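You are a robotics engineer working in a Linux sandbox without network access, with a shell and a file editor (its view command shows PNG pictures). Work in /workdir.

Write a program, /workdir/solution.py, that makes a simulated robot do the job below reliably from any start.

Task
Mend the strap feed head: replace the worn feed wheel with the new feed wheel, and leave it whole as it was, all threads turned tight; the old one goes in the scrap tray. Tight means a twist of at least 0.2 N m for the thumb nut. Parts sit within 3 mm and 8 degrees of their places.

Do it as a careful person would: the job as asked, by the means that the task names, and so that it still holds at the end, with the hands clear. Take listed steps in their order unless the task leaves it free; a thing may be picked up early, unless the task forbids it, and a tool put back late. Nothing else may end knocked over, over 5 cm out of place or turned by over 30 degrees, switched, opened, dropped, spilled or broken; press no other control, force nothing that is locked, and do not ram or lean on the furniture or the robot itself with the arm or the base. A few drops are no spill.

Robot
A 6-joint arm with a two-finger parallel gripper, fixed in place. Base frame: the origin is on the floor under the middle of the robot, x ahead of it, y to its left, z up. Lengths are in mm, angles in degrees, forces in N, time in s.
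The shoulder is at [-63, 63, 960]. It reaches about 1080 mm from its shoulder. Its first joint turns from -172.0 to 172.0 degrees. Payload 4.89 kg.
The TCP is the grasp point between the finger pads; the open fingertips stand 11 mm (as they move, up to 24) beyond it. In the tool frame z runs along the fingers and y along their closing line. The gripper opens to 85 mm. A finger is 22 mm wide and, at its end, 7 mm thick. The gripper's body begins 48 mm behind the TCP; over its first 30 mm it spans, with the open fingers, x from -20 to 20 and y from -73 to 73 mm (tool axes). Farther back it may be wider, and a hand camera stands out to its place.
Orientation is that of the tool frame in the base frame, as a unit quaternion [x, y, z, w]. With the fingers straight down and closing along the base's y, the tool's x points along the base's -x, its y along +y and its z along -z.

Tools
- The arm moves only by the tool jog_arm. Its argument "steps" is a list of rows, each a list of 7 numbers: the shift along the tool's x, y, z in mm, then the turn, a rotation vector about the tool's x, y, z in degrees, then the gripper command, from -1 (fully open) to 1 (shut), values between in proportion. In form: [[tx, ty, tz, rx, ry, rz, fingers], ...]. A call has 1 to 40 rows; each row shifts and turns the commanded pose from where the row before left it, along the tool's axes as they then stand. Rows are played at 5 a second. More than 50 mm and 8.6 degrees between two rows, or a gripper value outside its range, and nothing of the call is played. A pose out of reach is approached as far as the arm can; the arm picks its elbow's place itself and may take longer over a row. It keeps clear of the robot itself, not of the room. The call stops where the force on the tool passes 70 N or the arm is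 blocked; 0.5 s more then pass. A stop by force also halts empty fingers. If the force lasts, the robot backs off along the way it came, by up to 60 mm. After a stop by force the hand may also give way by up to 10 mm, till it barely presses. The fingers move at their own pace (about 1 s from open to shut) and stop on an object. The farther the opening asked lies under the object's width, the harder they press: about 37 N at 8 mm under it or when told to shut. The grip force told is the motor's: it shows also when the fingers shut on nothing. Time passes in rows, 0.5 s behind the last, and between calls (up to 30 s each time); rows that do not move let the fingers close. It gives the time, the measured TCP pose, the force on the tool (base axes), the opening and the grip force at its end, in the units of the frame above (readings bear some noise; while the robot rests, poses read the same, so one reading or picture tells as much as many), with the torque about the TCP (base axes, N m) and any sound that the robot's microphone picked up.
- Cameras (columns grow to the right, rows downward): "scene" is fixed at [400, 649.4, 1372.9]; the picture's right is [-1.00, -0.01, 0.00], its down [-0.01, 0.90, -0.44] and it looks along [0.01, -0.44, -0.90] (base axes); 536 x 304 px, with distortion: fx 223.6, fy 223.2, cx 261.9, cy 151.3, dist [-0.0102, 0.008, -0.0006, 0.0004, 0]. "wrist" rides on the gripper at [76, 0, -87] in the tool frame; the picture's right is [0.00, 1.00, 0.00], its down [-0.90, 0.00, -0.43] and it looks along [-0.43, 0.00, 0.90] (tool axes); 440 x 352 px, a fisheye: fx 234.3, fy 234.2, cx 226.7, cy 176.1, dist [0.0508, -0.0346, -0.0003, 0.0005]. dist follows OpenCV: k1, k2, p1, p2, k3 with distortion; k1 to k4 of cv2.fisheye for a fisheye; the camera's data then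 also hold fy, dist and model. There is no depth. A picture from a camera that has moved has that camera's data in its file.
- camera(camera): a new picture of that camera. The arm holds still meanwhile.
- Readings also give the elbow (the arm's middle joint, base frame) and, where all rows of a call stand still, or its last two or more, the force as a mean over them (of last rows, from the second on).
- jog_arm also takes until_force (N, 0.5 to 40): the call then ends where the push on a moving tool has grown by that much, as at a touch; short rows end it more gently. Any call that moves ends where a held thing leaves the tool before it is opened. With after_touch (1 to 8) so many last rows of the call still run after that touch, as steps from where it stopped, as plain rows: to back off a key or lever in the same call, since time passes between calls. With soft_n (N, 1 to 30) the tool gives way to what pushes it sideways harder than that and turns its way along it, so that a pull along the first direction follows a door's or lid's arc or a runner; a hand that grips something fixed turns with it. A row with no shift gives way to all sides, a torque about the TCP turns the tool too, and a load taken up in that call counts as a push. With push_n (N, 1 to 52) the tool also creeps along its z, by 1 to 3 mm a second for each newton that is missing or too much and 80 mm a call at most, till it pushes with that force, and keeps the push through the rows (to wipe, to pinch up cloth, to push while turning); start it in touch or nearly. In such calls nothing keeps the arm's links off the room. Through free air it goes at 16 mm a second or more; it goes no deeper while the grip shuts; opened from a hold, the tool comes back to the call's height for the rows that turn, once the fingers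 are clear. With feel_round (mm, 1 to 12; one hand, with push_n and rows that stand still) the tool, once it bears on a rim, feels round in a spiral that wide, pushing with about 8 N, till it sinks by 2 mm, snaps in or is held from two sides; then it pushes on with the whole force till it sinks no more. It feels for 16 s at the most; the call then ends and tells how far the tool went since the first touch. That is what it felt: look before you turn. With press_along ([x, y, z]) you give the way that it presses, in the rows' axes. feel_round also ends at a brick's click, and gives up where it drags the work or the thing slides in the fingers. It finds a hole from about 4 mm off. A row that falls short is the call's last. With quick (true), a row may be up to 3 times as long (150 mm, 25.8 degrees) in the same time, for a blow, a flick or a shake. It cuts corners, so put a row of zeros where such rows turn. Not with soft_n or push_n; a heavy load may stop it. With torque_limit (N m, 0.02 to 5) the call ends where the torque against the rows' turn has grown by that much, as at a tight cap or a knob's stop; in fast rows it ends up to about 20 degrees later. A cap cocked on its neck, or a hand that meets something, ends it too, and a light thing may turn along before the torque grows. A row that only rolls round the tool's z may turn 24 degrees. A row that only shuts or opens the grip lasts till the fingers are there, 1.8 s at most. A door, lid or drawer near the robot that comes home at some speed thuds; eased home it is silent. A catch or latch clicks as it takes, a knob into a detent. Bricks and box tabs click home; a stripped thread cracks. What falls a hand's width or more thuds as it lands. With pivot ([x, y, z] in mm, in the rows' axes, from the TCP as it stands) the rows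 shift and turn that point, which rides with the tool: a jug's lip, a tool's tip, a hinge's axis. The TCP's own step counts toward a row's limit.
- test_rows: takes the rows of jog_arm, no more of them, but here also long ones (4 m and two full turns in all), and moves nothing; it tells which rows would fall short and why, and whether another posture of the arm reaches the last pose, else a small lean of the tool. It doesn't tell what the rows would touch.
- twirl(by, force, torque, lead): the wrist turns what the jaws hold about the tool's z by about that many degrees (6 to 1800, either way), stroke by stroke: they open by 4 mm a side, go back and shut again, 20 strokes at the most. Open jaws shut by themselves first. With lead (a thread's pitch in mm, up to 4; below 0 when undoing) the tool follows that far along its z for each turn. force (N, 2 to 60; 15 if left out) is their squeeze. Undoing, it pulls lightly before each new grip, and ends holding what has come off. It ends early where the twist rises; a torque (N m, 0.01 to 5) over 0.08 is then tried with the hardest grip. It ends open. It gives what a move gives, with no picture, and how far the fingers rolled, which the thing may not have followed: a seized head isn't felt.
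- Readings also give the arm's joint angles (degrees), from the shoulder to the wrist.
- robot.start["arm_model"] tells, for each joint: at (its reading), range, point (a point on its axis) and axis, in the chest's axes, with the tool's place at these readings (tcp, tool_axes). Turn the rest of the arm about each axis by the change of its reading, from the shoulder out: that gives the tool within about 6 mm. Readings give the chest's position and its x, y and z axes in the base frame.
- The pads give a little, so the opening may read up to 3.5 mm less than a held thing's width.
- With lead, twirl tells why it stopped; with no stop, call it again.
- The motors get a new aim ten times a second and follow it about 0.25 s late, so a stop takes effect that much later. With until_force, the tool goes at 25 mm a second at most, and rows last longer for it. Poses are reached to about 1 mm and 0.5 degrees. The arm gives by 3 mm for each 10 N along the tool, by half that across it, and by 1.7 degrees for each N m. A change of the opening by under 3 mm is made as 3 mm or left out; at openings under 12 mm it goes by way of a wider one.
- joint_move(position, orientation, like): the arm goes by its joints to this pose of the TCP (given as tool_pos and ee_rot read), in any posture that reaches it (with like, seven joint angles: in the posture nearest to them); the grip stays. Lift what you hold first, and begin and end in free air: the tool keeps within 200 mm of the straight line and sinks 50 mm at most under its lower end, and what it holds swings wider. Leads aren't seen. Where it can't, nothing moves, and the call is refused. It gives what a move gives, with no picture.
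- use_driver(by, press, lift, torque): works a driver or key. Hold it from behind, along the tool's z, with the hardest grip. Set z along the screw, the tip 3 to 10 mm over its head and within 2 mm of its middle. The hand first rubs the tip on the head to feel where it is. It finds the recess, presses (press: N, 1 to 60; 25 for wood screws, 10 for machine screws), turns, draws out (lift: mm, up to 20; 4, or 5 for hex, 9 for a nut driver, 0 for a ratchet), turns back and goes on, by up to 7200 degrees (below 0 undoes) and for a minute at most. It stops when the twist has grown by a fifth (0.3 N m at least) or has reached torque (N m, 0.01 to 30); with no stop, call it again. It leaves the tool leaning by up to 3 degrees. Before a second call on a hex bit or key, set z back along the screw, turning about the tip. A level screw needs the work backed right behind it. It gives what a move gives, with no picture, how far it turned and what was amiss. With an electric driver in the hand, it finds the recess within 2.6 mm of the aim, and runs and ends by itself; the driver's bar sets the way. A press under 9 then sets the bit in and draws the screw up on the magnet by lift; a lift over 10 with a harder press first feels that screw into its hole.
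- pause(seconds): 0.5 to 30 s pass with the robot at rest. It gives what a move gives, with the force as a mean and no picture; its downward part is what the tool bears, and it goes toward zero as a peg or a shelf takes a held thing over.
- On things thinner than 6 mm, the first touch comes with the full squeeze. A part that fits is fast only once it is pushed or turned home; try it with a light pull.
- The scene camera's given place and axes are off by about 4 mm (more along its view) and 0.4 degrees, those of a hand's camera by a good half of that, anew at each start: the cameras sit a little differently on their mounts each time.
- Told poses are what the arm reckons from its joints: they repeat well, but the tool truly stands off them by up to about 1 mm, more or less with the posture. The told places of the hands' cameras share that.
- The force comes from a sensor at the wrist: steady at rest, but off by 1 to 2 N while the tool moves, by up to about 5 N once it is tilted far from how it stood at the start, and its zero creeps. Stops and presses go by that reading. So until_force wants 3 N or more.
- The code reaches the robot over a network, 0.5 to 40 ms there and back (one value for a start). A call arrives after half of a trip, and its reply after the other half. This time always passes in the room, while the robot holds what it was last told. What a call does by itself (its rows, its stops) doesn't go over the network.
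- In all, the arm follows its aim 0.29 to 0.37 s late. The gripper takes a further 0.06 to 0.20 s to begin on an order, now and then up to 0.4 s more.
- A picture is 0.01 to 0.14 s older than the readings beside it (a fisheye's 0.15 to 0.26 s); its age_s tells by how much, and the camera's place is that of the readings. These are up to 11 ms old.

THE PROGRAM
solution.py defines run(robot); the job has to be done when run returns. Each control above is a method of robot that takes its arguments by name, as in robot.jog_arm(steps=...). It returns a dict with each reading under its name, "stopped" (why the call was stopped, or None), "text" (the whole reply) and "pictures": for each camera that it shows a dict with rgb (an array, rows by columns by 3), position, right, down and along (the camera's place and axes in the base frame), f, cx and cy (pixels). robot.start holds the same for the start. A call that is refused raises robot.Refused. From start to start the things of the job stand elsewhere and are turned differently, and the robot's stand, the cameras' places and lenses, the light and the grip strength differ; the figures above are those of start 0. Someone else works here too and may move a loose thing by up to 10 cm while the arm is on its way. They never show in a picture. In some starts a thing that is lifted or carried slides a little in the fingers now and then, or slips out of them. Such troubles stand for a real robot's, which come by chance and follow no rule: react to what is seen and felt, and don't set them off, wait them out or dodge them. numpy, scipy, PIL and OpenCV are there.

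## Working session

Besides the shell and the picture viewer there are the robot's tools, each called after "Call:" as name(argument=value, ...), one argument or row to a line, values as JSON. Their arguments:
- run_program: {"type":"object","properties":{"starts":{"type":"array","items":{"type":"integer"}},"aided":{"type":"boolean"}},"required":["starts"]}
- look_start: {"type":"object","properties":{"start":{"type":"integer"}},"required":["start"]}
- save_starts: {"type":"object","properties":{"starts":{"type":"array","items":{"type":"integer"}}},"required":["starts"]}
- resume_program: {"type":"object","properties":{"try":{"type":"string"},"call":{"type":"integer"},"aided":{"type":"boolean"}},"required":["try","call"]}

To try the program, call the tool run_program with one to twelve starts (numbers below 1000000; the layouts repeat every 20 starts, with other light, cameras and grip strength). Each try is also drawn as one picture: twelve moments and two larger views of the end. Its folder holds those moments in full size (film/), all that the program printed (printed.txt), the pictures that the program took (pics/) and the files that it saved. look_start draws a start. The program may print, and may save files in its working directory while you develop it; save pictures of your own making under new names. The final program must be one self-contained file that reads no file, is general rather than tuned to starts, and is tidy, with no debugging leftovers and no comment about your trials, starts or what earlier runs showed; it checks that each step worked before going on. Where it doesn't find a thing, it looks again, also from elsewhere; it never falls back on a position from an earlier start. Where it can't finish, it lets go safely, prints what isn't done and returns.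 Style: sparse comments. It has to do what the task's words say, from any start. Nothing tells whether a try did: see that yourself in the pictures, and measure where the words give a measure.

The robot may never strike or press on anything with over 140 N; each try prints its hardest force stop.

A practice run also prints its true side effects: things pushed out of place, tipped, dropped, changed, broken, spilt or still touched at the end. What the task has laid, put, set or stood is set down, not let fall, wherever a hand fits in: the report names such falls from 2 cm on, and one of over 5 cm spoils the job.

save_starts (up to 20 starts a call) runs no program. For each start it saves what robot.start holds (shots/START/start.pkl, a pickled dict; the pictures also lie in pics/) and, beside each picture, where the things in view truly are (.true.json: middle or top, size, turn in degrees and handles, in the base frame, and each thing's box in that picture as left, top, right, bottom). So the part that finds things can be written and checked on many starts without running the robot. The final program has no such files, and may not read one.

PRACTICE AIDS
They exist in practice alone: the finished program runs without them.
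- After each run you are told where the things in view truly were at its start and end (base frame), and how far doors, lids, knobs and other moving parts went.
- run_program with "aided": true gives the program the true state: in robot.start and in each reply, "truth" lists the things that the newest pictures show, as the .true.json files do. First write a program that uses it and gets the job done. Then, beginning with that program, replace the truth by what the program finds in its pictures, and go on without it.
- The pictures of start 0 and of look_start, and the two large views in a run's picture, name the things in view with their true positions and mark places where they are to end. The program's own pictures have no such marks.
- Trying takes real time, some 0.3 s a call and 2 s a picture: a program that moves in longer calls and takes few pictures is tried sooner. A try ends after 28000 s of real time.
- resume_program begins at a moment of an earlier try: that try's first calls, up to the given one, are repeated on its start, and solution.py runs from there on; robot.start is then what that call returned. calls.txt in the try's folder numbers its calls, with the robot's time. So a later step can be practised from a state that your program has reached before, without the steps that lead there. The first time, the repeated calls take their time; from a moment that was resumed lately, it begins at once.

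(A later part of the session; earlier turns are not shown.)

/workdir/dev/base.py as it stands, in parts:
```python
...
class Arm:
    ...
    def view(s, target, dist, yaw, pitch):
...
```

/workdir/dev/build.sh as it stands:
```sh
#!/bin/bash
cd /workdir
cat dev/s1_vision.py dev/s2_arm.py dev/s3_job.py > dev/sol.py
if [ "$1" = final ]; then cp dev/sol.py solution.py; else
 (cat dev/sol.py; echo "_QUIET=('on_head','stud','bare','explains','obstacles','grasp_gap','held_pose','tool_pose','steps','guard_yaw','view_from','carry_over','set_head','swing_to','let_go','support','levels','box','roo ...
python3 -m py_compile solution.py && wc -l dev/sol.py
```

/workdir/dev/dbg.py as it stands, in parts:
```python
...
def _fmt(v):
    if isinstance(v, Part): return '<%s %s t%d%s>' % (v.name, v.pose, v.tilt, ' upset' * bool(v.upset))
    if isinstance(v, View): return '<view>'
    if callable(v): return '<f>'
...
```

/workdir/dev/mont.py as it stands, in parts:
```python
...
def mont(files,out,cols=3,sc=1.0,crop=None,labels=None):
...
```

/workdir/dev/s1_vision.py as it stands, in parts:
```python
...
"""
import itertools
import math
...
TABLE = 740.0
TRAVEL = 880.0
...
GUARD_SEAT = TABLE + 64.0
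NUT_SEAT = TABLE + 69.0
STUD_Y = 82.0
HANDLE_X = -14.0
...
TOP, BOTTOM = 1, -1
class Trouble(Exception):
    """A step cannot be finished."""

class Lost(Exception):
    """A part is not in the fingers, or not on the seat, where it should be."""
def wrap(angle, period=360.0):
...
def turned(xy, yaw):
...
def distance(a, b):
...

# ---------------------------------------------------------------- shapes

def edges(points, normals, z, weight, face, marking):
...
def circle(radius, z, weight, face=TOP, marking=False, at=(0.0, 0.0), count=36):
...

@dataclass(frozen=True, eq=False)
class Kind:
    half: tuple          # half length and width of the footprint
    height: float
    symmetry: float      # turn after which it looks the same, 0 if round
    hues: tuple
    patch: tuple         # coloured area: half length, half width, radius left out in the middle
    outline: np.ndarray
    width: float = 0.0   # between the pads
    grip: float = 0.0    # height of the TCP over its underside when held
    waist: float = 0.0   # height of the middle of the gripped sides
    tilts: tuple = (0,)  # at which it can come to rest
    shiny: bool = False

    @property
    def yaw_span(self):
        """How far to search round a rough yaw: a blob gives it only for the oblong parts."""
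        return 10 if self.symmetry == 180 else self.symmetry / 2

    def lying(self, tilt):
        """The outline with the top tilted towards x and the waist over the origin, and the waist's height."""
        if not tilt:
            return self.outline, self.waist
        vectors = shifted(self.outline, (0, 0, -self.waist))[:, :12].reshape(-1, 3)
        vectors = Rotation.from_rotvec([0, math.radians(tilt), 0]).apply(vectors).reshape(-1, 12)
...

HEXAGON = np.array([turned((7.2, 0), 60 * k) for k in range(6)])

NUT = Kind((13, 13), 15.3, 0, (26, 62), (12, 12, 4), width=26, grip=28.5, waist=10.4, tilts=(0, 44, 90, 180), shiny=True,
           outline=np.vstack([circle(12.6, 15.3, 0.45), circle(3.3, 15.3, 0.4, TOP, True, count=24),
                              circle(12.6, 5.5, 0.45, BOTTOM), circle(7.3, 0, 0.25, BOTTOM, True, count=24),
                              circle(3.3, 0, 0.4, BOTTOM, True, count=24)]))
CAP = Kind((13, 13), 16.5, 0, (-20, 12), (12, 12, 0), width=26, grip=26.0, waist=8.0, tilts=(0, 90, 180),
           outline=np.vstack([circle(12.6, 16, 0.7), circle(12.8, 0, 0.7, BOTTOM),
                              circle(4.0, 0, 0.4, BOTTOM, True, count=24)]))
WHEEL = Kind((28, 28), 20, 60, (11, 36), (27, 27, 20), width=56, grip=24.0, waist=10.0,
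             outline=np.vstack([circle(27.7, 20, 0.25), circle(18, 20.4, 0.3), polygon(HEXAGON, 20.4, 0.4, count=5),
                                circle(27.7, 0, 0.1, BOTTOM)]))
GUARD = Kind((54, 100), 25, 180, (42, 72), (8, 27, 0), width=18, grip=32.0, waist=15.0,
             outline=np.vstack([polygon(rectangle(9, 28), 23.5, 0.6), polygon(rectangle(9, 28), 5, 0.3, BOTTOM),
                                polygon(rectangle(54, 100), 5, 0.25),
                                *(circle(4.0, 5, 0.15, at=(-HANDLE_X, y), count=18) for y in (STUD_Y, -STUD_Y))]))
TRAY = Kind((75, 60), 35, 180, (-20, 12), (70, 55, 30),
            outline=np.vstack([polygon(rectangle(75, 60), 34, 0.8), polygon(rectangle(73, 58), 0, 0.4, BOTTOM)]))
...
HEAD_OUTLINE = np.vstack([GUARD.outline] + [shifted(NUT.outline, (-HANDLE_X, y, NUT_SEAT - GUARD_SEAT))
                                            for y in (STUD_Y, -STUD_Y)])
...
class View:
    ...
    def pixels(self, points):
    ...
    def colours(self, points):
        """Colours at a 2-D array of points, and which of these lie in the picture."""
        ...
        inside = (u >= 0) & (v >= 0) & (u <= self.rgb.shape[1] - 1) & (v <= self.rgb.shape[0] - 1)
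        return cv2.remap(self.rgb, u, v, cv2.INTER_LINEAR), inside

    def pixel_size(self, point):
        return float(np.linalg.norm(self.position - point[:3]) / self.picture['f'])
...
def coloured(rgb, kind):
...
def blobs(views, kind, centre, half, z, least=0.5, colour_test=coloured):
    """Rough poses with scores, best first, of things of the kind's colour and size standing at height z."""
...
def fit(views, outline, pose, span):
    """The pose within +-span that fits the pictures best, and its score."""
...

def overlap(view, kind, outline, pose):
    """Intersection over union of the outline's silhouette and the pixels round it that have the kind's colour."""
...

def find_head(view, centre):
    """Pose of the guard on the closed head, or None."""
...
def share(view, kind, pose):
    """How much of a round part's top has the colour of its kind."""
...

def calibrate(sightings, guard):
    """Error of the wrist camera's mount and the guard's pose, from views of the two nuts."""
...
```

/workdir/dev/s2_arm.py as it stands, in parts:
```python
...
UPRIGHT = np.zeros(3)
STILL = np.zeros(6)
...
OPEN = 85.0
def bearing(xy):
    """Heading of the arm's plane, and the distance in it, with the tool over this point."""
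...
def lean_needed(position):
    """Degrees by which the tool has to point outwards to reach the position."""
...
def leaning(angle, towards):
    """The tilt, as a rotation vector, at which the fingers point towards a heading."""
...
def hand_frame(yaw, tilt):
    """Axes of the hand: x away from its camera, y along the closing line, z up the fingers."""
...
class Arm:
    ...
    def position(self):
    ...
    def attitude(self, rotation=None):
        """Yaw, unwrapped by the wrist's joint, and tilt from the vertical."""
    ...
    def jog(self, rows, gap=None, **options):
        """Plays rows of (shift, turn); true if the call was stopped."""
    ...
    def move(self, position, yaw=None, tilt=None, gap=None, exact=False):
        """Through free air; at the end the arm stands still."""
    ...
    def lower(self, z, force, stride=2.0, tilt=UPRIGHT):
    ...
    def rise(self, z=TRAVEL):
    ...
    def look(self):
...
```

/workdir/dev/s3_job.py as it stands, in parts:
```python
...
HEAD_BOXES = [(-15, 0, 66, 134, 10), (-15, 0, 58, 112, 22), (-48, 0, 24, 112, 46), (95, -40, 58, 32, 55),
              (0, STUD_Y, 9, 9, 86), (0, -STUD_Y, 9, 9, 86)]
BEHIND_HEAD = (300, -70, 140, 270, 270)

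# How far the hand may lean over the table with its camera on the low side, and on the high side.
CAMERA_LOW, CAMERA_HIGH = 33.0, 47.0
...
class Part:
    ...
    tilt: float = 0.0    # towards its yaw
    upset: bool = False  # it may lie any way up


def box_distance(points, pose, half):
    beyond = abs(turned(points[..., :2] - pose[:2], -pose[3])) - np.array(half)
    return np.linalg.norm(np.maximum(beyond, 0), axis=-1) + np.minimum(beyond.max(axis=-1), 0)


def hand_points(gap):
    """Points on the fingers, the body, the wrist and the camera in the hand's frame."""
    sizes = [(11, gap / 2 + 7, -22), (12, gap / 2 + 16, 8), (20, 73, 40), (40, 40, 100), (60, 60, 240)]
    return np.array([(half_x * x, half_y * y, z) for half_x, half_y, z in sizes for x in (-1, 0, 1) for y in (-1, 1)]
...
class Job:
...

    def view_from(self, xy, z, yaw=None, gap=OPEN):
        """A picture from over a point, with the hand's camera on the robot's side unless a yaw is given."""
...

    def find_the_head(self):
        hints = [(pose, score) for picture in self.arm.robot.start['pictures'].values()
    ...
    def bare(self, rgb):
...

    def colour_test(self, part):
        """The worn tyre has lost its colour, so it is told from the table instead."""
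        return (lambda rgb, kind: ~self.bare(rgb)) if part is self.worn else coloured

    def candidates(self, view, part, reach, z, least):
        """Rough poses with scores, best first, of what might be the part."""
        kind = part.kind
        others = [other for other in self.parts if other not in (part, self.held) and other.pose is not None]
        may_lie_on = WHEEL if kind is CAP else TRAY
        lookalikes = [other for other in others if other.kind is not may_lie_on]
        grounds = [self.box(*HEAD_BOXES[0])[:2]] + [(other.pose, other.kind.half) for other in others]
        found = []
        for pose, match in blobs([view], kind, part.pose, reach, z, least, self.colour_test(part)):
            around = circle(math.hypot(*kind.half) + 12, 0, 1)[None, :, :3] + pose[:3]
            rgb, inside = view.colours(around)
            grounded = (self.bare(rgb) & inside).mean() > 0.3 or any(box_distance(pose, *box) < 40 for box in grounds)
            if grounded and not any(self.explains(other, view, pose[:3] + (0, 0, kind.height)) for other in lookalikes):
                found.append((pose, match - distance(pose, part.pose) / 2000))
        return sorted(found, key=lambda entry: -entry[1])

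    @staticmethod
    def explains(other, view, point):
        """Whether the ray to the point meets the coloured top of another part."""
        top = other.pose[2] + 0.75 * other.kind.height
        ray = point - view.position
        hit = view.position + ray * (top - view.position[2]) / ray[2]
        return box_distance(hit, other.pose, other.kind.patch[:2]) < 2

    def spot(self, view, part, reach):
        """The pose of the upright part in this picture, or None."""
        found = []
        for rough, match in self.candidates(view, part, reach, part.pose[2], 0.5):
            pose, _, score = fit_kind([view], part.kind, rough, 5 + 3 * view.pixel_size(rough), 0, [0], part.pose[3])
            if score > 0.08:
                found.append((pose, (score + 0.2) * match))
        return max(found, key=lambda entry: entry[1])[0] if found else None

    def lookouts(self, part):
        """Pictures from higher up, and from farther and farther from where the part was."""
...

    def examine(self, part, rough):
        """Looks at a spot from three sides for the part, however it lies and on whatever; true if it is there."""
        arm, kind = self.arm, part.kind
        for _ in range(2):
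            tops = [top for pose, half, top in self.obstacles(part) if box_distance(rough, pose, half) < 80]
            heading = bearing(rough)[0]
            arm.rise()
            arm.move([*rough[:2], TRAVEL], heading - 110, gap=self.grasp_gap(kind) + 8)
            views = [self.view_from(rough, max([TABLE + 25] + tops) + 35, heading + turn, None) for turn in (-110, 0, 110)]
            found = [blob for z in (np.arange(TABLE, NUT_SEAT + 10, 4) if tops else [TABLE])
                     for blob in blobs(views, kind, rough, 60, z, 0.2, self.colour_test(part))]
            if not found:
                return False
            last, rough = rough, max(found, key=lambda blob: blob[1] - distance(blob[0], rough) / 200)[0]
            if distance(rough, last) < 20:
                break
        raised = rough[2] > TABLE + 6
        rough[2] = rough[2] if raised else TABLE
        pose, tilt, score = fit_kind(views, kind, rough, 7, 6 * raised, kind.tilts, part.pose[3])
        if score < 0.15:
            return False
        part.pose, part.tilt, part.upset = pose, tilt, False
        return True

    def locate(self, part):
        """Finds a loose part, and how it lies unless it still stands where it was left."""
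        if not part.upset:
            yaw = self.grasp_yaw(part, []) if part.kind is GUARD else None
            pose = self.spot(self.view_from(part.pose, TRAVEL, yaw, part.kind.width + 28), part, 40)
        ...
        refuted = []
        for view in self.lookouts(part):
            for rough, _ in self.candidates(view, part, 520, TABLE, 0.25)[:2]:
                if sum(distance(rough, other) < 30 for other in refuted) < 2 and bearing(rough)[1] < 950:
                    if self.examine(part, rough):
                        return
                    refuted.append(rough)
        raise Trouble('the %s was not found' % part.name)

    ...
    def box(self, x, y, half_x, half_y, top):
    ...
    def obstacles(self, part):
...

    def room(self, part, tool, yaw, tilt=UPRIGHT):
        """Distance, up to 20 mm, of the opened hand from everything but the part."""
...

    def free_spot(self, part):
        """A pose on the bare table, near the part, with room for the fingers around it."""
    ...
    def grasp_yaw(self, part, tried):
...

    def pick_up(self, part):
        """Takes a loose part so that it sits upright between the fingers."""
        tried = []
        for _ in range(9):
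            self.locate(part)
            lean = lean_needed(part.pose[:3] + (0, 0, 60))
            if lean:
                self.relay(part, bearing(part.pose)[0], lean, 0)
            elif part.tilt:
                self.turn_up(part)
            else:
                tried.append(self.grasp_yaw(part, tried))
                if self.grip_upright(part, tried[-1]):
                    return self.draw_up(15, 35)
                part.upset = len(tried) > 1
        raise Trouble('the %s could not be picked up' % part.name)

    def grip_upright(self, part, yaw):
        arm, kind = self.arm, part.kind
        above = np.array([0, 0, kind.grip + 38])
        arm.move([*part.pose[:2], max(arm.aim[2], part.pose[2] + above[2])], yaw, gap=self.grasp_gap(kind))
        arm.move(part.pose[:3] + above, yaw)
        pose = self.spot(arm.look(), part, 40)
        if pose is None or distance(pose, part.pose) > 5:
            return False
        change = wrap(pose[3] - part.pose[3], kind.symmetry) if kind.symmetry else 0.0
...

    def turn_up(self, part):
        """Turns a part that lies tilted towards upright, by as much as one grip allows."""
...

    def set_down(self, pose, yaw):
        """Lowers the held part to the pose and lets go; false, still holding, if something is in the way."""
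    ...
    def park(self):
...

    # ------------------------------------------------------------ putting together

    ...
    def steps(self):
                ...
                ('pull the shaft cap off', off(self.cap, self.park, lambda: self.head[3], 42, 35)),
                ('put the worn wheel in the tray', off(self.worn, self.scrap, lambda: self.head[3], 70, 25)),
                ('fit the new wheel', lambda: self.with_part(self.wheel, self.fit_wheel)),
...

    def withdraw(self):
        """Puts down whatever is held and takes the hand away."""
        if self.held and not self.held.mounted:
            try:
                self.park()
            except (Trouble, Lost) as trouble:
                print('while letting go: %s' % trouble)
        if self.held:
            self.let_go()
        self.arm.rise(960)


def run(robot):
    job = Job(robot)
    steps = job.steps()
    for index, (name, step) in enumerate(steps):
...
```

View /workdir/dev/a.png

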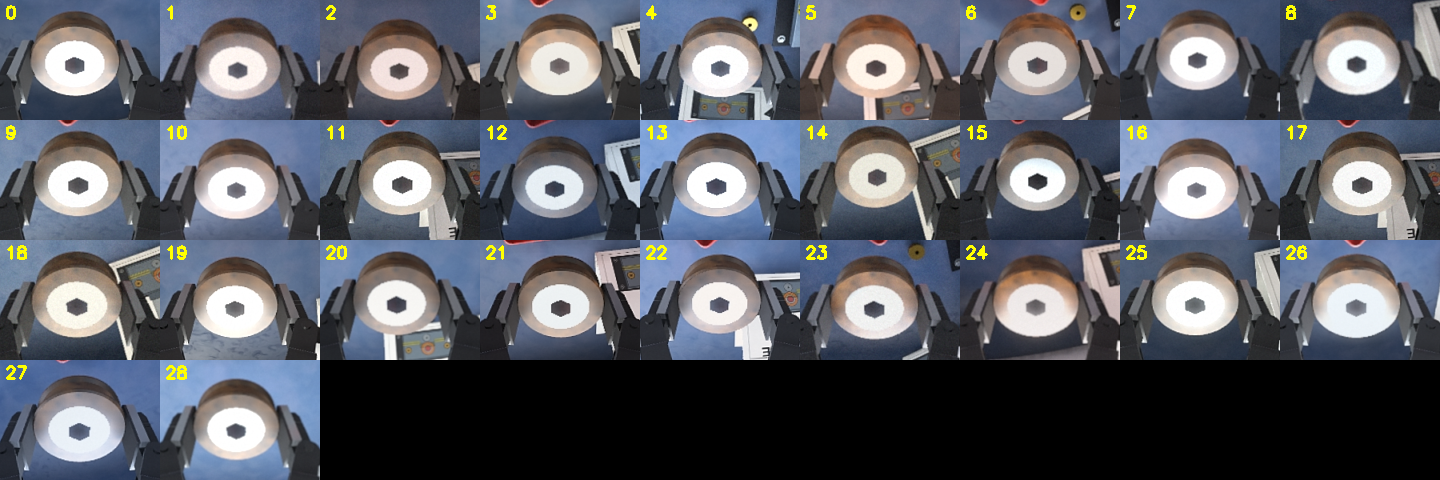

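```bash
cd /workdir; cp -r dev/s1_vision.py dev/s2_arm.py dev/s3_job.py dev/v1/ 2>/dev/null; mkdir -p dev/v2; cp dev/s?_*.py dev/v2/; python3 - <<'E'
def sub(s,old,new):
    assert s.count(old)==1,(s.count(old),old)
    return s.replace(old,new)
def between(s,a,b,new):
    i=s.index(a); j=s.index(b,i)
    return s[:i]+new+s[j:]
p='dev/s1_vision.py'; s=open(p).read()
s=sub(s,'''class Lost(Exception):''','''class Cramped(Trouble):
    """The fingers cannot get round a part."""


class Lost(Exception):''')
s=sub(s,'''        return cv2.remap(self.rgb, u, v, cv2.INTER_LINEAR), inside
''','''        return np.vstack([cv2.remap(self.rgb, u[k:k + 30000], v[k:k + 30000], cv2.INTER_LINEAR)
                          for k in range(0, len(u), 30000)]), inside
''')
s=between(s,'def overlap(','def find_head(','''def placed(points, pose):
    return np.c_[turned(points[:, :2], pose[3]), points[:, 2]] + pose[:3]


def overlap(view, kind, outline, pose):
    """Intersection over union of the outline's silhouette and the pixels round it that have the kind's colour."""
    hull = cv2.convexHull(np.int32(np.round(16 * np.column_stack(view.pixels(placed(outline, pose))))))
    silhouette = cv2.fillConvexPoly(np.zeros(view.rgb.shape[:2], np.uint8), hull, 1, shift=4)
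    near = cv2.dilate(silhouette, np.ones((21, 21), np.uint8))
    colour = near & cv2.morphologyEx(np.uint8(coloured(view.rgb, kind)), cv2.MORPH_CLOSE, np.ones((5, 5), np.uint8))
    return (silhouette & colour).sum() / max((silhouette | colour).sum(), 1)


def bore_darkness(view, outline, pose):
    """How much darker than the face round it the cap's bore shows; 0 if that face is turned away."""
    rim = placed(outline[-len(CAP_BORE):], pose)
    middle = rim.mean(axis=0)
    ray = view.position - middle
    if ray @ placed(outline[-1:, 9:12], pose * (0, 0, 0, 1))[0] < 0.25 * np.linalg.norm(ray):
        return 0.0
    bore, face = view.colours(middle + np.multiply.outer((0.5, 2.0), rim - middle))[0].mean(axis=(1, 2)) + 0.01
    return min(math.log(face / bore), 0.5)


def fit_kind(views, kind, rough, slack, depth, tilts, last_yaw):
    """(pose, tilt, score) that fits best. The guard's two ends look much alike, so its last yaw counts too."""
    results = []
    for tilt in tilts:
        outline, askew = kind.lying(tilt)[0], 0 < tilt < 180
        span = (slack, slack, depth, 30 if askew else kind.yaw_span)
        for turn in range(0, 360, 60 if askew else 180 if kind is GUARD else 360):
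            pose, score = fit(views, outline, rough + (0, 0, 0, turn), span)
            if len(tilts) > 1:
                score += np.mean([overlap(view, kind, outline, pose) for view in views]) - 0.75 - 0.06 * (tilt == 180)
                if kind is CAP:
                    score += 0.5 * np.mean([bore_darkness(view, outline, pose) for view in views])
            results.append((pose, tilt, score - 0.02 * (kind is GUARD and abs(wrap(pose[3] - last_yaw)) > 90)))
    return max(results, key=lambda result: result[2])


''')
s=sub(s,'''HEXAGON = np.array([turned((7.2, 0), 60 * k) for k in range(6)])
''','''HEXAGON = np.array([turned((7.2, 0), 60 * k) for k in range(6)])
CAP_BORE = circle(4.0, 0, 0.4, BOTTOM, True, count=24)
''')
s=sub(s,'''circle(12.8, 0, 0.7, BOTTOM),
                              circle(4.0, 0, 0.4, BOTTOM, True, count=24)]))''','''circle(12.8, 0, 0.7, BOTTOM), CAP_BORE]))''')
open(p,'w').write(s)

p='dev/s3_job.py'; s=open(p).read()
s=sub(s,'''BEHIND_HEAD = (300, -70, 140, 270, 270)
''','''STRAP_GUIDES = [(-28, 74, 8, 42, 42), (-28, -74, 8, 42, 42)]
BEHIND_HEAD = (300, -70, 140, 270, 270)
''')
s=between(s,'    def colour_test(','    def spot(','''    def colour_test(self, part):
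        """The worn tyre has lost its colour, so it is told from the table and the red tray instead."""
        return (lambda rgb, _: ~self.bare(rgb) & (rgb[..., 0] < 1.6 * rgb[..., 1])) if part is self.worn else coloured

    def candidates(self, view, part, reach, z, least):
        """Rough poses with scores, best first, of what might be the part."""
        kind = part.kind
        others = [other for other in self.parts if other not in (part, self.held) and other.pose is not None]
        lookalikes = [self.box(*guide) for guide in STRAP_GUIDES] + [
            (other.pose, other.kind.patch[:2], other.pose[2] + 0.75 * other.kind.height)
            for other in others if other.kind is not (WHEEL if kind is CAP else TRAY)]
        grounds = [self.box(*HEAD_BOXES[0])[:2]] + [(other.pose, other.kind.half) for other in others]
        found = []
        for pose, match in blobs([view], kind, part.pose, reach, z, least, self.colour_test(part)):
            rgb, inside = view.colours(circle(math.hypot(*kind.half) + 12, 0, 1)[None, :, :3] + pose[:3])
            grounded = (self.bare(rgb) & inside).mean() > 0.3 or any(box_distance(pose, *box) < 40 for box in grounds)
            known = any(view.sees_top(pose[:3] + (0, 0, kind.height), *box) for box in lookalikes)
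            if grounded and not known and self.approachable(pose):
                found.append((pose, match - distance(pose, part.pose) / 2000))
        return sorted(found, key=lambda entry: -entry[1])

    def approachable(self, pose):
        return 260 < bearing(pose)[1] < 950 and box_distance(pose, *self.box(*BEHIND_HEAD)[:2]) > 30

''')
s=between(s,'    def examine(','    def locate(','''    def examine(self, part, rough):
        """Looks at a spot from three sides for the part, however it lies and on whatever; true if it is there."""
        arm, kind = self.arm, part.kind
        for _ in range(2):
            heading, z = bearing(rough)[0], self.clear_height(part, rough)
            arm.rise()
            arm.move([*self.within_reach(rough, z), TRAVEL], heading - 110, gap=self.grasp_gap(kind) + 8)
            views = [self.view_from(rough, z, heading + turn, None) for turn in (-110, 0, 110)]
            found = [blob for level in np.arange(TABLE, z - 55, 4)
                     for blob in blobs(views, kind, rough, 60, level, 0.2, self.colour_test(part))]
            if not found:
                return False
            last, rough = rough, max(found, key=lambda blob: blob[1] - distance(blob[0], rough) / 200)[0]
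            if not self.approachable(rough):
                return False
            if distance(rough, last) < 20:
                break
        floor = max([TABLE] + [other.pose[2] + 4.5 for other in (self.tray, self.guard)
                               if other is not part and other.covers(rough)])
        raised = rough[2] > floor + 6
        rough[2] = rough[2] if raised else floor
        pose, tilt, score = fit_kind(views, kind, rough, 7, 6 * raised, kind.tilts, part.pose[3])
        if score < (0.1 if kind is GUARD else 0.15):
            return False
        part.pose, part.tilt, part.upset = pose, tilt, False
        return True

''')
s=sub(s,'''        for view in self.lookouts(part):
            for rough, _ in self.candidates(view, part, 520, TABLE, 0.25)[:2]:
                if sum(distance(rough, other) < 30 for other in refuted) < 2 and bearing(rough)[1] < 950:
''','''        for view in self.lookouts(part):
            if not refuted and distance(part.pose, self.tray.pose) < 180:
                pose = self.spot(view, self.tray, 60)
                self.tray.pose = self.tray.pose if pose is None else pose
            for rough, _ in self.candidates(view, part, 520, TABLE, 0.25)[:2]:
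                if sum(distance(rough, other) < 30 for other in refuted) < 2:
''')
s=between(s,'    def view_from(','    def find_the_head(','''    @staticmethod
    def within_reach(xy, z):
        heading, radius = bearing(xy)
        return np.array(xy[:2]) + turned((np.clip(radius, 320, 780 if z > TRAVEL else 900) - radius, 0), heading)

    def view_from(self, xy, z, yaw=None, gap=OPEN):
        """A picture from over a point, with the hand's camera on the robot's side unless a yaw is given."""
        self.arm.rise(min(z, TRAVEL))
        self.arm.move([*self.within_reach(xy, z), z], bearing(xy)[0] if yaw is None else yaw,
                      gap=None if self.held else gap)
        return self.arm.look()

''')
s=sub(s,'''    upset: bool = False  # it may lie any way up
''','''    upset: bool = False  # it may lie any way up

    def covers(self, point):
        return bool(box_distance(point, self.pose, self.kind.half) < 0)
''')
s=between(s,'    def room(','    def free_spot(','''    def clear_height(self, part, point):
        """Height of the TCP at which the hand is clear of everything near the point."""
        return 35 + max([TABLE + 25] + [top for pose, half, top in self.obstacles(part)
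                                        if box_distance(point, pose, half) < 80])

    def room(self, part, tool, yaw, tilt=UPRIGHT):
        """Distance, up to 20 mm, of the opened hand from everything but the part and what it lies on."""
        points = tool + hand_frame(yaw, tilt).apply(hand_points(self.grasp_gap(part.kind)))
        room = 20.0
        for pose, half, top in self.obstacles(part) + [self.box(*BEHIND_HEAD)]:
            if top > tool[2] - part.kind.grip + 5:
                gaps = box_distance(points[points[:, 2] < top + 4], pose, half)
                room = (-gaps - 3 if pose is self.tray.pose and self.tray.covers(tool) else gaps).min(initial=room)
        return room

''')
s=between(s,'    def pick_up(','    def grip_upright(','''    def pick_up(self, part):
        """Takes a loose part so that it sits upright between the fingers."""
        tried = []
        for _ in range(10):
            self.locate(part)
            yaw, tool = self.grasp_yaw(part, tried), part.pose[:3] + (0, 0, part.kind.grip)
            awkward = part.tilt or lean_needed(tool + (0, 0, 35)) or self.room(part, tool, yaw) < 3
            if awkward and part.kind is not GUARD:
                grip = self.relay_grip(part, tried)
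                tried = [] if self.relay(part, grip) else tried + [grip.yaw]
            elif self.grip_upright(part, yaw):
                return self.draw_up(15, 35)
            else:
                tried.append(yaw)
                part.upset = len(tried) > 1
        raise Trouble('the %s could not be picked up' % part.name)

    def reach_down(self, part, tool, yaw, tilt=UPRIGHT, above=0):
        """Brings the open hand down to the TCP position, feeling its way near things; false if it lands on one."""
        arm, z = self.arm, max(self.clear_height(part, tool), tool[2] + above)
        arm.move([*tool[:2], max(arm.aim[2], z)], yaw, tilt, self.grasp_gap(part.kind))
        arm.move([*tool[:2], z], yaw, tilt, exact=True)
        return z <= tool[2] or not arm.lower(tool[2], 6, 4, tilt)

''')
s=sub(s,'''        arm.move([*part.pose[:2], max(arm.aim[2], part.pose[2] + above[2])], yaw, gap=self.grasp_gap(kind))
        arm.move(part.pose[:3] + above, yaw)
        pose = self.spot(arm.look(), part, 40)
''','''        if not self.reach_down(part, part.pose[:3] + above, yaw, None):
            return False
        arm.jog([STILL])
        pose = self.spot(arm.look(), part, 40)
''')
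s=between(s,'    def turn_up(','    def set_down(','''    def relay_grip(self, part, tried):
        """The grip that turns the part up farthest with room for the hand, or else one that only moves it."""
        heading, radius = bearing(part.pose)
        needed = lean_needed(part.pose[:3] + (0, 0, 60))
        if needed:
            return Grip(part, heading, needed)
        yaws = heading + np.arange(-160, 161, 5.0)
        grips = [Grip(part, yaw, aside=aside) for yaw in yaws for aside in (-7, 0, 7)]
        if part.tilt:
            most = np.clip(part.tilt - CAMERA_HIGH, 0, CAMERA_LOW)
            for yaw, lean in itertools.product(yaws if part.tilt == 180 else [part.pose[3] + 180], (most, 0)):
                if not lean or radius < 740 or abs(wrap(yaw - heading)) < 100:
                    low = lean and part.kind.lying(part.tilt)[1] < 10
                    grips.append(Grip(part, yaw, lean, min(part.tilt, CAMERA_HIGH + lean), -6 if low else 0))
        rooms = [self.room(part, *grip.taking()) for grip in grips]
        if max(rooms) < (0 if self.tray.covers(part.pose) else -6):
            raise Cramped('there is no room for the fingers round the %s' % part.name)
        worths = [min(room, 5) + room / 50 + grip.turn / 25 - abs(wrap(grip.yaw - heading)) / 200
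                  - 2.5 * sum(abs(wrap(grip.yaw - other)) < 8 for other in tried) for grip, room in zip(grips, rooms)]
        return grips[int(np.argmax(worths))]

    def relay(self, part, grip):
        """Takes a part that lies awkwardly and sets it on a free spot; false if it could not be taken."""
        arm, was_tilted, part.upset = self.arm, bool(part.tilt), True
        tool, yaw, tilt = grip.taking()
        arm.rise()
        arm.move([*tool[:2], TRAVEL], yaw, tilt if grip.turn else None, self.grasp_gap(part.kind))
        if not (self.reach_down(part, tool, yaw, tilt, 36) and self.shut_on(part, was_tilted and part.kind.height)):
            return False
        self.draw_up(15, 35, tilt)
        arm.rise()
        spot = self.free_spot(part)
        tool, yaw, tilt = max((grip.leaving(spot, bearing(spot)[0] + side) for side in (90, -90)),
                              key=lambda choice: self.room(part, *choice))
        arm.move([*tool[:2], TRAVEL], yaw, tilt)
        arm.move(tool + (0, 0, 24), yaw, tilt)
        arm.lower(tool[2] - 8, 4, 1.5, tilt)
        part.pose, part.upset = np.array([*spot[:3], part.pose[3] + yaw - grip.yaw]), was_tilted
        self.let_go()
        arm.rise()
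        return True

''')
s=sub(s,'''        arm.move([*tool[:2], max(arm.aim[2], z)], yaw, tilt, self.grasp_gap(part.kind))
        arm.move([*tool[:2], z], yaw, tilt, exact=True)
        return z <= tool[2] or not arm.lower(tool[2], 6, 4, tilt)
''','''        if distance(arm.aim, tool) > 3 or abs(wrap(arm.attitude()[0] - yaw)) > 3 or arm.gap < self.grasp_gap(part.kind) - 3:
            arm.move([*tool[:2], max(arm.aim[2], z)], yaw, None, self.grasp_gap(part.kind))
        arm.move([*tool[:2], z], yaw, tilt, self.grasp_gap(part.kind), exact=True)
        return z <= tool[2] or not arm.lower(tool[2], 6, 4, tilt)
''') if False else s
s=sub(s,'''def box_distance(points, pose, half):
    beyond = abs(turned(points[..., :2] - pose[:2], -pose[3])) - np.array(half)
    return np.linalg.norm(np.maximum(beyond, 0), axis=-1) + np.minimum(beyond.max(axis=-1), 0)


''','''@dataclass
class Grip:
    """A grip on a part's waist by a hand that leans, and then tips the part away from the camera by turn."""
    part: Part
    yaw: float
    lean: float = 0.0
    turn: float = 0.0
    aside: float = 0.0  # of the waist from the middle of the pads

    def taking(self):
        return self.tool(self.part.pose, self.yaw, 0)

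    def leaving(self, pose, yaw):
        return self.tool(pose, yaw, self.turn)

    def tool(self, pose, yaw, turn):
        """(TCP, yaw, tilt); the part is taken no deeper than leaves the fingertips clear of the table."""
        kind, angle, tilt = self.part.kind, math.radians(self.lean), leaning(self.lean - turn, yaw)
        depth = min(6, (kind.lying(self.part.tilt)[1] - 1.5 - (11 + self.aside) * math.sin(angle)) / math.cos(angle))
        waist = (self.aside, 0, depth - np.interp(kind.width, (26, 56), (23.8, 19.8)))
        return pose[:3] + (0, 0, kind.lying(self.part.tilt - turn)[1]) - hand_frame(yaw, tilt).apply(waist), yaw, tilt


''')
s=between(s,'    @staticmethod\n    def in_tray(','    # ------------------------------------------------------------ putting together','''    @staticmethod
    def in_tray(view, pose):
        """Whether the tray's colour shows round a wheel at this place, on the side that the hand leaves free."""
        ring = circle(42, 4, 1)[:, :3] + pose[:3]
        facing = (ring[:, :2] - pose[:2]) @ (view.position[:2] - pose[:2]) > 0
        return share(view, TRAY, ring[facing]) > 0.6

    def scrap_worn_wheel(self):
        try:
            self.with_part(self.worn, self.scrap, lambda: self.lift_off(self.worn, self.head[3], 70, 25))
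        except Cramped:
            if not self.tray.covers(self.worn.pose):
                raise
            print('The worn feed wheel fell into a corner of the tray and stays there.')

''')
s=sub(s,"""off(self.worn, self.scrap, lambda: self.head[3], 70, 25)),""","""self.scrap_worn_wheel),""")
s=between(s,'    def withdraw(','def run(','''    def withdraw(self):
        """Puts down whatever is held and takes the hand away."""
        failures = (Trouble, Lost, self.arm.robot.Refused)
        if self.held and not self.held.mounted:
            with contextlib.suppress(*failures):
                self.park()
        if self.held:
            with contextlib.suppress(*failures):
                self.arm.lower(TABLE, 4, 3, self.arm.attitude()[1])
            self.let_go()
        with contextlib.suppress(*failures):
            self.arm.rise(960)


''')
open(p,'w').write(s)

p='dev/s1_vision.py'; s=open(p).read()
s=sub(s,'import itertools','import contextlib\nimport itertools')
s=sub(s,'''# ---------------------------------------------------------------- shapes
''','''def box_distance(points, pose, half):
    """Distance in the plane from a box's edge, negative inside."""
    beyond = abs(turned(points[..., :2] - pose[:2], -pose[3])) - np.array(half)
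    return np.linalg.norm(np.maximum(beyond, 0), axis=-1) + np.minimum(beyond.max(axis=-1), 0)


# ---------------------------------------------------------------- shapes
''')
s=sub(s,'''    def pixel_size(self, point):''','''    def sees_top(self, point, pose, half, top):
        """Whether the ray to the point meets the top of a box."""
        ray = point - self.position
        return box_distance(self.position + ray * (top - self.position[2]) / ray[2], pose, half) < 2

    def pixel_size(self, point):''')
s=between(s,'def find_head(','def calibrate(','''def share(view, kind, points):
    """How many of the points show the kind's colour."""
    rgb, inside = view.colours(points[None])
    return float((coloured(rgb, kind) & inside).mean())


def find_head(view, centre):
    """Pose of the guard on the closed head, or None."""
    fits = [fit([view], HEAD_OUTLINE, pose + (0, 0, 0, flip), (8, 10, 0, 9))
            for pose, _ in blobs([view], GUARD, centre, 450, GUARD_SEAT, 0.4)[:4] for flip in (0, 180)]
    nut_tops = [circle(8, NUT_SEAT + NUT.height - GUARD_SEAT, 1, at=(-HANDLE_X, y)) for y in (STUD_Y, -STUD_Y)]
    for pose, _ in sorted(fits, key=lambda result: -result[1]):
        if all(share(view, NUT, placed(top, pose)) > 0.4 for top in nut_tops):
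            return pose
    return None


''')
open(p,'w').write(s)
E
sed -i "s/'leaning_grip','lookouts'/'lookouts','approachable','within_reach','clear_height'/" dev/build.sh
sed -i "s/    if isinstance(v, View): return '<view>'/    if isinstance(v, View): return '<view>'\n    if isinstance(v, Grip): return '<grip y%.0f l%.0f t%.0f a%.0f>' % (v.yaw, v.lean, v.turn, v.aside)/" dev/dbg.py
dev/build.sh; python3 dev/t9.py | grep -E 'cap|WRONG'
```

```text
1275 dev/sol.py
017_start20 129 shaft cap [493.0, 507.0, 748.0] t 0 | [493.4  505.71 740.   120.  ] 90 -0.53 WRONG 4.2s
017_start20 198 shaft cap [423.0, 534.0, 753.0] t 90 | [423.25 533.88 740.   128.44] 90 0.63  2.1s
018_start20 127 shaft cap [417.0, 505.0, 753.0] t 87 | [418.17 504.37 740.   126.56] 90 0.60  2.0s
018_start20 149 shaft cap [415.0, 507.0, 748.0] t 180 | [415.17 507.37 740.     0.  ] 180 0.91  2.1s
018_start20 170 shaft cap [417.0, 509.0, 753.0] t 90 | [416.29 509.12 740.   307.5 ] 90 0.61  2.0s
018_start20 191 shaft cap [416.0, 511.0, 748.0] t 0 | [416.66 510.12 740.     0.  ] 0 0.49  2.1s
019_start29 201 shaft cap [417.0, -519.0, 753.0] t 90 | [ 417.18 -519.49  740.      0.  ] 90 0.59  1.6s
019_start29 222 shaft cap [463.0, -491.0, 748.0] t 0 | [ 462.86 -491.44  740.      0.  ] 0 0.50  1.9s
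022_start42 165 shaft cap [657.0, -142.0, 748.0] t 0 | [ 657.02 -142.4   740.      0.  ] 0 0.45  2.1s
023_start43 168 worn feed wheel [644.0, -145.0, 754.0] t 180 | [ 674.83 -154.8   757.5    22.5 ] 0 0.03 WRONG 5.7s
023_start43 184 worn feed wheel [644.0, -145.0, 754.0] t 180 | [ 614.8  -162.6   758.25   12.  ] 0 0.04 WRONG 5.0s
023_start43 202 worn feed wheel [644.0, -145.0, 754.0] t 180 | [ 674.75 -154.85  758.12  -29.25] 0 0.03 WRONG 5.8s
023_start43 218 worn feed wheel [644.0, -145.0, 754.0] t 180 | [ 614.55 -161.92  757.81   24.  ] 0 0.04 WRONG 5.1s
023_start46 142 shaft cap [666.0, -182.0, 753.0] t 90 | [ 665.62 -182.    740.    -39.38] 90 0.55  1.9s
023_start46 163 shaft cap [681.0, -171.0, 748.0] t 180 | [ 681.47 -171.37  740.      0.  ] 180 0.84  1.9s
023_start46 184 shaft cap [685.0, -167.0, 753.0] t 87 | [ 685.47 -166.99  740.    240.  ] 90 0.54  2.0s
023_start46 205 shaft cap [682.0, -166.0, 748.0] t 180 | [ 681.42 -166.67  740.      0.  ] 180 0.84  1.4s
023_start46 226 shaft cap [686.0, -168.0, 753.0] t 90 | [ 686.04 -168.29  740.    240.  ] 90 0.58  1.5s
023_start46 247 shaft cap [687.0, -170.0, 748.0] t 180 | [ 686.75 -170.74  740.      0.  ] 180 0.82  1.4s
023_start46 268 shaft cap [682.0, -164.0, 753.0] t 90 | [ 682.25 -163.62  740.    240.  ] 90 0.58  1.4s
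023_start46 289 shaft cap [681.0, -164.0, 748.0] t 180 | [ 680.34 -164.84  740.      0.  ] 180 0.80  1.4s
023_start46 310 shaft cap [684.0, -160.0, 753.0] t 90 | [ 683.72 -160.21  740.    240.94] 90 0.57  1.6s
023_start55 202 worn feed wheel [598.0, -33.0, 754.0] t 180 | [561.    -9.97 742.75  13.5 ] 0 0.11 WRONG 5.0s
023_start55 220 worn feed wheel [598.0, -33.0, 754.0] t 180 | [559.95 -16.12 756.88  24.75] 0 0.10 WRONG 5.0s
023_start58 156 worn feed wheel [693.0, -30.0, 750.0] t 180 | [692.97 -30.2  740.    15.75] 0 0.37 WRONG 0.4s
023_start58 202 feed wheel [466.0, 443.0, 750.0] t 180 | [466.17 442.63 740.   -31.5 ] 0 0.43 WRONG 0.6s
023_start58 243 shaft cap [566.0, 88.0, 748.0] t 180 | [566.17  87.92 740.     0.  ] 180 0.63  1.5s
023_start58 257 shaft cap [566.0, 88.0, 748.0] t 180 | [566.17  88.02 740.     0.  ] 180 0.63  1.4s
023_start58 271 shaft cap [566.0, 88.0, 748.0] t 180 | [566.17  87.98 740.     0.  ] 180 0.61  1.4s
023_start58 285 shaft cap [566.0, 88.0, 748.0] t 180 | [566.31  88.23 740.     0.  ] 180 0.61  1.5s
023_start58 299 shaft cap [566.0, 88.0, 748.0] t 180 | [566.31  88.04 740.     0.  ] 180 0.63  1.4s
023_start58 313 shaft cap [566.0, 88.0, 748.0] t 180 | [566.31  88.15 740.     0.  ] 180 0.62  1.3s
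023_start58 327 shaft cap [566.0, 88.0, 748.0] t 180 | [566.31  87.96 740.     0.  ] 180 0.62  1.3s
023_start58 341 shaft cap [566.0, 88.0, 748.0] t 180 | [566.46  88.06 740.     0.  ] 180 0.62  1.2s
023_start58 355 shaft cap [566.0, 88.0, 748.0] t 180 | [566.17  88.31 740.     0.  ] 180 0.62  1.1s
```

```bash
cd /workdir; sed -i 's/if top > tool\[2\] - part.kind.grip + 5:/if top > tool[2] - part.kind.grip + 3:/' dev/s3_job.py; cat > dev/t11.py <<'E'
import sys; sys.path.insert(0,'/workdir/dev')
from t8 import *
ims=[];ls=[]
for vs,k,rough,depth,t,n in loadex([d[:-7] for d in sorted(glob.glob('runs/*/ex.pkl'))]):
    if k is CAP and 60<t['tilt']<120 and len(ims)<27:
        b=fit_kind(vs,k,rough,7,depth,k.tilts,0)
        for v in vs: ims.append(crop(v,k.lying(b[1])[0],b[0])); ls.append('%d %.2f'%(n,bore_darkness(v,k.lying(b[1])[0],b[0])))
mont(ims,'dev/a.png',9,1.0,labels=ls)
E
dev/build.sh dev/h.py; python3 dev/t11.py
```

```text
1275 dev/sol.py
```

View /workdir/dev/a.png

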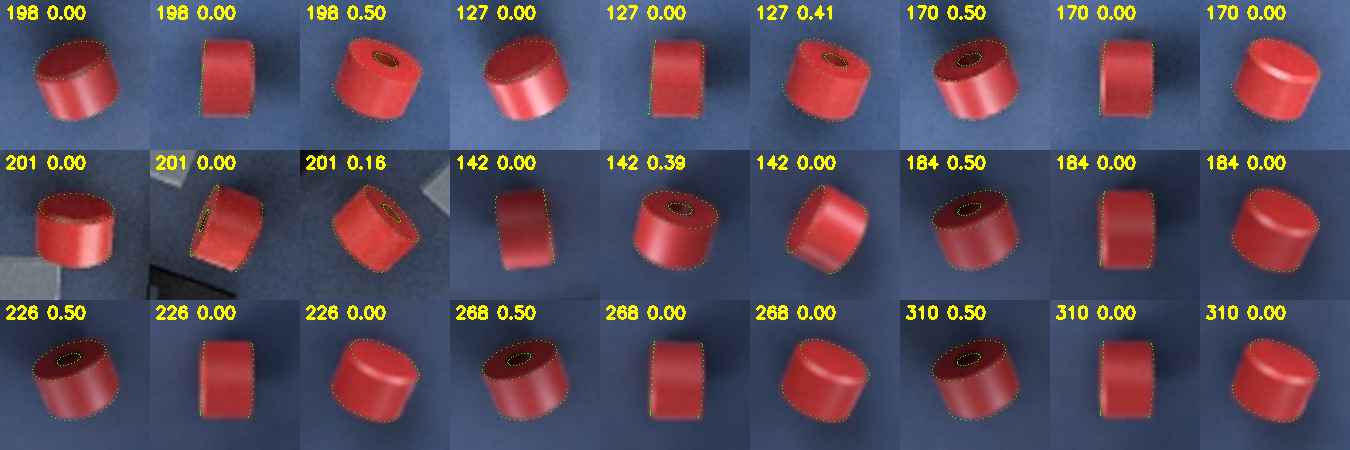

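Call:
run_program(
  starts=[43,44,46,55,56,58],
  aided=true,
)

```text
start 43: the program ran to its end; ended at 674 s after 337 calls; force stops 0; side effects: none; picture: runs/024_start43/film.png
truly, at the start (base frame, mm): feed wheel middle [458.0, 351.0, 750.0], turned 122.0 degrees; guard middle [615.0, 150.0, 816.0], turned -90.0 degrees; thumb nut middle [629.0, 232.0, 817.0], turned -90.0 degrees; thumb nut middle [629.0, 68.0, 817.0], turned -90.0 degrees; worn feed wheel middle [629.0, 150.0, 773.0], turned -90.0 degrees; scrap tray top [636.0, -105.0, 744.0], turned -81.0 degrees; scrap tray middle [636.0, -105.0, 757.0], turned -81.0 degrees
truly, at the end (base frame, mm): feed wheel middle [629.0, 150.0, 773.0], turned 90.0 degrees; guard middle [616.0, 149.0, 816.0], turned -90.0 degrees; thumb nut middle [629.0, 232.0, 817.0], turned 15.0 degrees; thumb nut middle [629.0, 68.0, 817.0], turned 12.0 degrees; worn feed wheel middle [605.0, -149.0, 754.0], turned -81.0 degrees; scrap tray top [628.0, -111.0, 744.0], turned -82.0 degrees; scrap tray middle [628.0, -111.0, 757.0], turned -82.0 degrees; leaflet middle [932.0, 111.0, 873.0], turned -101.0 degrees
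The worn feed wheel has got away; looking for it.
The worn feed wheel fell into a corner of the tray and stays there.
The feed wheel is replaced and the head is closed.
t 674.5 calls 337

start 44: the program ran to its end; ended at 1212 s after 599 calls; force stops 0; side effects: none; picture: runs/024_start44/film.png
truly, at the start (base frame, mm): feed wheel middle [718.0, 459.0, 750.0], turned -155.0 degrees; guard middle [615.0, 150.0, 816.0], turned -90.0 degrees; shaft cap middle [629.0, 150.0, 791.0], turned -90.0 degrees; thumb nut middle [629.0, 232.0, 817.0], turned -90.0 degrees; thumb nut middle [629.0, 68.0, 817.0], turned -90.0 degrees; worn feed wheel middle [629.0, 150.0, 773.0], turned -90.0 degrees; scrap tray top [539.0, -91.0, 744.0], turned -124.0 degrees; scrap tray middle [539.0, -91.0, 757.0], turned -124.0 degrees
truly, at the end (base frame, mm): feed wheel middle [718.0, 459.0, 750.0], turned -155.0 degrees; guard middle [615.0, 150.0, 816.0], turned -90.0 degrees; shaft cap middle [629.0, 150.0, 791.0], turned -90.0 degrees; thumb nut middle [629.0, 68.0, 817.0], turned -90.0 degrees; worn feed wheel middle [629.0, 150.0, 773.0], turned -90.0 degrees; scrap tray top [539.0, -91.0, 744.0], turned -124.0 degrees; scrap tray middle [539.0, -91.0, 757.0], turned -124.0 degrees; leaflet middle [915.0, 221.0, 873.0], turned -100.0 degrees
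The thumb nut has got away; looking for it.
The thumb nut has got away; looking for it.
Stopped: the thumb nut could not be picked up. Not done: undo the first thumb nut; undo the second thumb nut; take the guard off; pull the shaft cap off; put the worn wheel in the tray; fit the new wheel; press the shaft cap on; put the guard on; screw the first thumb nut tight; screw the second thumb nut tight; check the closed head.
t 1212.1 calls 599

start 46: the program ran to its end; ended at 860 s after 479 calls; force stops 0; side effects: none; picture: runs/024_start46/film.png
truly, at the start (base frame, mm): feed wheel middle [867.0, -150.0, 750.0], turned -155.0 degrees; guard middle [682.0, -400.0, 816.0], turned -135.0 degrees; shaft cap middle [692.0, -409.0, 791.0], turned -135.0 degrees; thumb nut middle [750.0, -351.0, 817.0], turned -135.0 degrees; thumb nut middle [634.0, -467.0, 817.0], turned -135.0 degrees; worn feed wheel middle [692.0, -409.0, 773.0], turned -135.0 degrees; scrap tray top [446.0, -518.0, 744.0], turned -115.0 degrees; scrap tray middle [446.0, -518.0, 757.0], turned -115.0 degrees
truly, at the end (base frame, mm): feed wheel middle [692.0, -410.0, 773.0], turned 165.0 degrees; guard middle [683.0, -400.0, 816.0], turned -135.0 degrees; shaft cap middle [692.0, -409.0, 791.0], turned -135.0 degrees; thumb nut middle [750.0, -351.0, 817.0], turned -37.0 degrees; thumb nut middle [634.0, -467.0, 817.0], turned -96.0 degrees; worn feed wheel middle [446.0, -520.0, 754.0], turned -100.0 degrees; scrap tray top [444.0, -519.0, 744.0], turned -114.0 degrees; scrap tray middle [444.0, -519.0, 757.0], turned -114.0 degrees; leaflet middle [954.0, -561.0, 873.0], turned -140.0 degrees
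The thumb nut has got away; looking for it.
The worn feed wheel has got away; looking for it.
The new feed wheel has got away; looking for it.
The guard has got away; looking for it.
The feed wheel is replaced and the head is closed.
t 860.3 calls 479

start 55: the program ran to its end; ended at 768 s after 420 calls; force stops 0; side effects: feed wheel worn was dropped, not set down; picture: runs/024_start55/film.png
truly, at the start (base frame, mm): feed wheel middle [623.0, 441.0, 750.0], turned 114.0 degrees; guard middle [615.0, 250.0, 816.0], turned -90.0 degrees; shaft cap middle [629.0, 250.0, 791.0], turned -90.0 degrees; thumb nut middle [629.0, 332.0, 817.0], turned -90.0 degrees; thumb nut middle [629.0, 168.0, 817.0], turned -90.0 degrees; worn feed wheel middle [629.0, 250.0, 773.0], turned -90.0 degrees; scrap tray top [630.0, -25.0, 744.0], turned -60.0 degrees; scrap tray middle [630.0, -25.0, 757.0], turned -60.0 degrees
truly, at the end (base frame, mm): feed wheel middle [629.0, 250.0, 773.0], turned -149.0 degrees; guard middle [616.0, 249.0, 816.0], turned -90.0 degrees; thumb nut middle [629.0, 332.0, 817.0], turned 35.0 degrees; thumb nut middle [629.0, 168.0, 817.0], turned 52.0 degrees; worn feed wheel middle [632.0, -23.0, 754.0], turned -10.0 degrees; scrap tray top [630.0, -24.0, 744.0], turned -60.0 degrees; scrap tray middle [630.0, -24.0, 757.0], turned -60.0 degrees; leaflet middle [913.0, 267.0, 873.0], turned -102.0 degrees
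The worn feed wheel has got away; looking for it.
The new feed wheel has got away; looking for it.
The shaft cap has got away; looking for it.
Stopped: the head does not look closed. Not done: check the closed head.
t 767.5 calls 420

start 56: the program ran to its end; ended at 730 s after 369 calls; force stops 0; side effects: feed wheel worn was dropped, not set down; picture: runs/024_start56/film.png
truly, at the start (base frame, mm): feed wheel middle [548.0, 360.0, 750.0], turned 91.0 degrees; guard middle [615.0, 150.0, 816.0], turned -90.0 degrees; thumb nut middle [629.0, 232.0, 817.0], turned -90.0 degrees; thumb nut middle [629.0, 68.0, 817.0], turned -90.0 degrees; worn feed wheel middle [629.0, 150.0, 773.0], turned -90.0 degrees; scrap tray top [642.0, -167.0, 744.0], turned -85.0 degrees; scrap tray middle [642.0, -167.0, 757.0], turned -85.0 degrees; leaflet middle [908.0, 208.0, 873.0], turned -75.0 degrees
truly, at the end (base frame, mm): feed wheel middle [629.0, 150.0, 773.0], turned 86.0 degrees; guard middle [616.0, 150.0, 816.0], turned -90.0 degrees; thumb nut middle [629.0, 232.0, 817.0], turned 32.0 degrees; thumb nut middle [629.0, 68.0, 817.0], turned 50.0 degrees; worn feed wheel middle [659.0, -165.0, 754.0], turned -112.0 degrees; scrap tray top [656.0, -166.0, 744.0], turned -77.0 degrees; leaflet middle [908.0, 208.0, 873.0], turned -75.0 degrees; scrap tray middle [656.0, -166.0, 757.0], turned -77.0 degrees
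The worn feed wheel has got away; looking for it.
The feed wheel is replaced and the head is closed.
t 729.7 calls 369

start 58: the program ran to its end; ended at 857 s after 471 calls; force stops 0; side effects: none; picture: runs/024_start58/film.png
truly, at the start (base frame, mm): feed wheel middle [494.0, 463.0, 750.0], turned -78.0 degrees; guard middle [615.0, 300.0, 816.0], turned -90.0 degrees; thumb nut middle [629.0, 382.0, 817.0], turned -90.0 degrees; thumb nut middle [629.0, 218.0, 817.0], turned -90.0 degrees; worn feed wheel middle [629.0, 300.0, 773.0], turned -90.0 degrees; scrap tray top [566.0, -5.0, 744.0], turned -100.0 degrees
truly, at the end (base frame, mm): feed wheel middle [629.0, 300.0, 773.0], turned -29.0 degrees; guard middle [616.0, 299.0, 816.0], turned -90.0 degrees; thumb nut middle [629.0, 382.0, 817.0], turned 113.0 degrees; thumb nut middle [629.0, 218.0, 817.0], turned -33.0 degrees; worn feed wheel middle [567.0, -5.0, 754.0], turned -117.0 degrees; scrap tray top [566.0, -5.0, 744.0], turned -100.0 degrees; scrap tray middle [566.0, -5.0, 757.0], turned -100.0 degrees; leaflet middle [921.0, 314.0, 873.0], turned -99.0 degrees
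The worn feed wheel has got away; looking for it.
The new feed wheel has got away; looking for it.
The shaft cap has got away; looking for it.
The thumb nut has got away; looking for it.
The thumb nut has got away; looking for it.
The feed wheel is replaced and the head is closed.
t 857.1 calls 471
```

```bash
cd /workdir; python3 dev/summ.py 'runs/024*'
```

```text
43 g44 |th u7 |th u7 |gu |sh |wo DROP[ 60 -282] exT0:0.35 relay |ne |sh |gu |th feel 7s T0 T27 |th 7s T9 T0
44 g37 |th u7 DROP[-12 155] thud exT180:0.59 relay relay exT90:0.40 relay relay SLIP@789 thud exT0:0.48 nogrip exF90:-0.29 exF90:-0.13 exT0:0.46 nogrip exF90:-0.28 exF90:-0.38 exT0:0.46 nogrip exF90:-0.29 exF90:-0.15 exT0:0.45 nogrip exF90:-0.32 exF90:-0.16 exT0:0.46 nogrip exF90:-0.30 exF90:-0.17 exT0:0.45 nogrip exF90:-0.28 exF90:-0.39 exT0:0.46 nogrip exT0:0.48 nogrip exF90:-0.30 exF90:-0.38 exT0:0.44 nogrip exF90:-0.28 exF90:-0.38 exT0:0.47 nogrip
46 g40 |th u7 SLIP@881 thud exT0:0.40 |th u7 |gu |sh |wo DROP[ -55 -261] exT0:0.35 |ne DROP[-39 198 ] thud exT0:0.37 |sh |gu h(-10.9,-1.5) SLID exT0:0.28 SLIP@879 exT0:0.28 |th nogrip exT0:0.41 7s T44 T0 |th exT0:0.44 7s T0 T0
55 g43 |th u7 |th u7 |gu |sh |wo DROP[ 64 -300] exT0:0.37 |ne nogrip exT0:0.49 DROP[ 48 180] thud exT0:0.45 |sh DROP[-167 149] exT0:0.55 |gu |th 8s T0 T16 |th 7s T8 T6
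56 g41 |th u7 |th u7 |gu |sh |wo DROP[ 62 -350] exT0:0.34 |ne |sh feel |gu |th 7s T7 T0 |th h(-1.5,-0.1) feel 7s T7 T0
58 g48 |th u7 |th u7 |gu |sh |wo DROP[ 5 -325] exT0:0.39 |ne DROP[-134 160 ] thud exT0:0.45 |sh DROP[-72 -93] exT0:0.55 relay relay feel |gu |th exT0:0.52 SLIP@879 thud exT0:0.58 SLIP@880 exT0:0.57 7s T9 T20 |th 7s T19 T0
```

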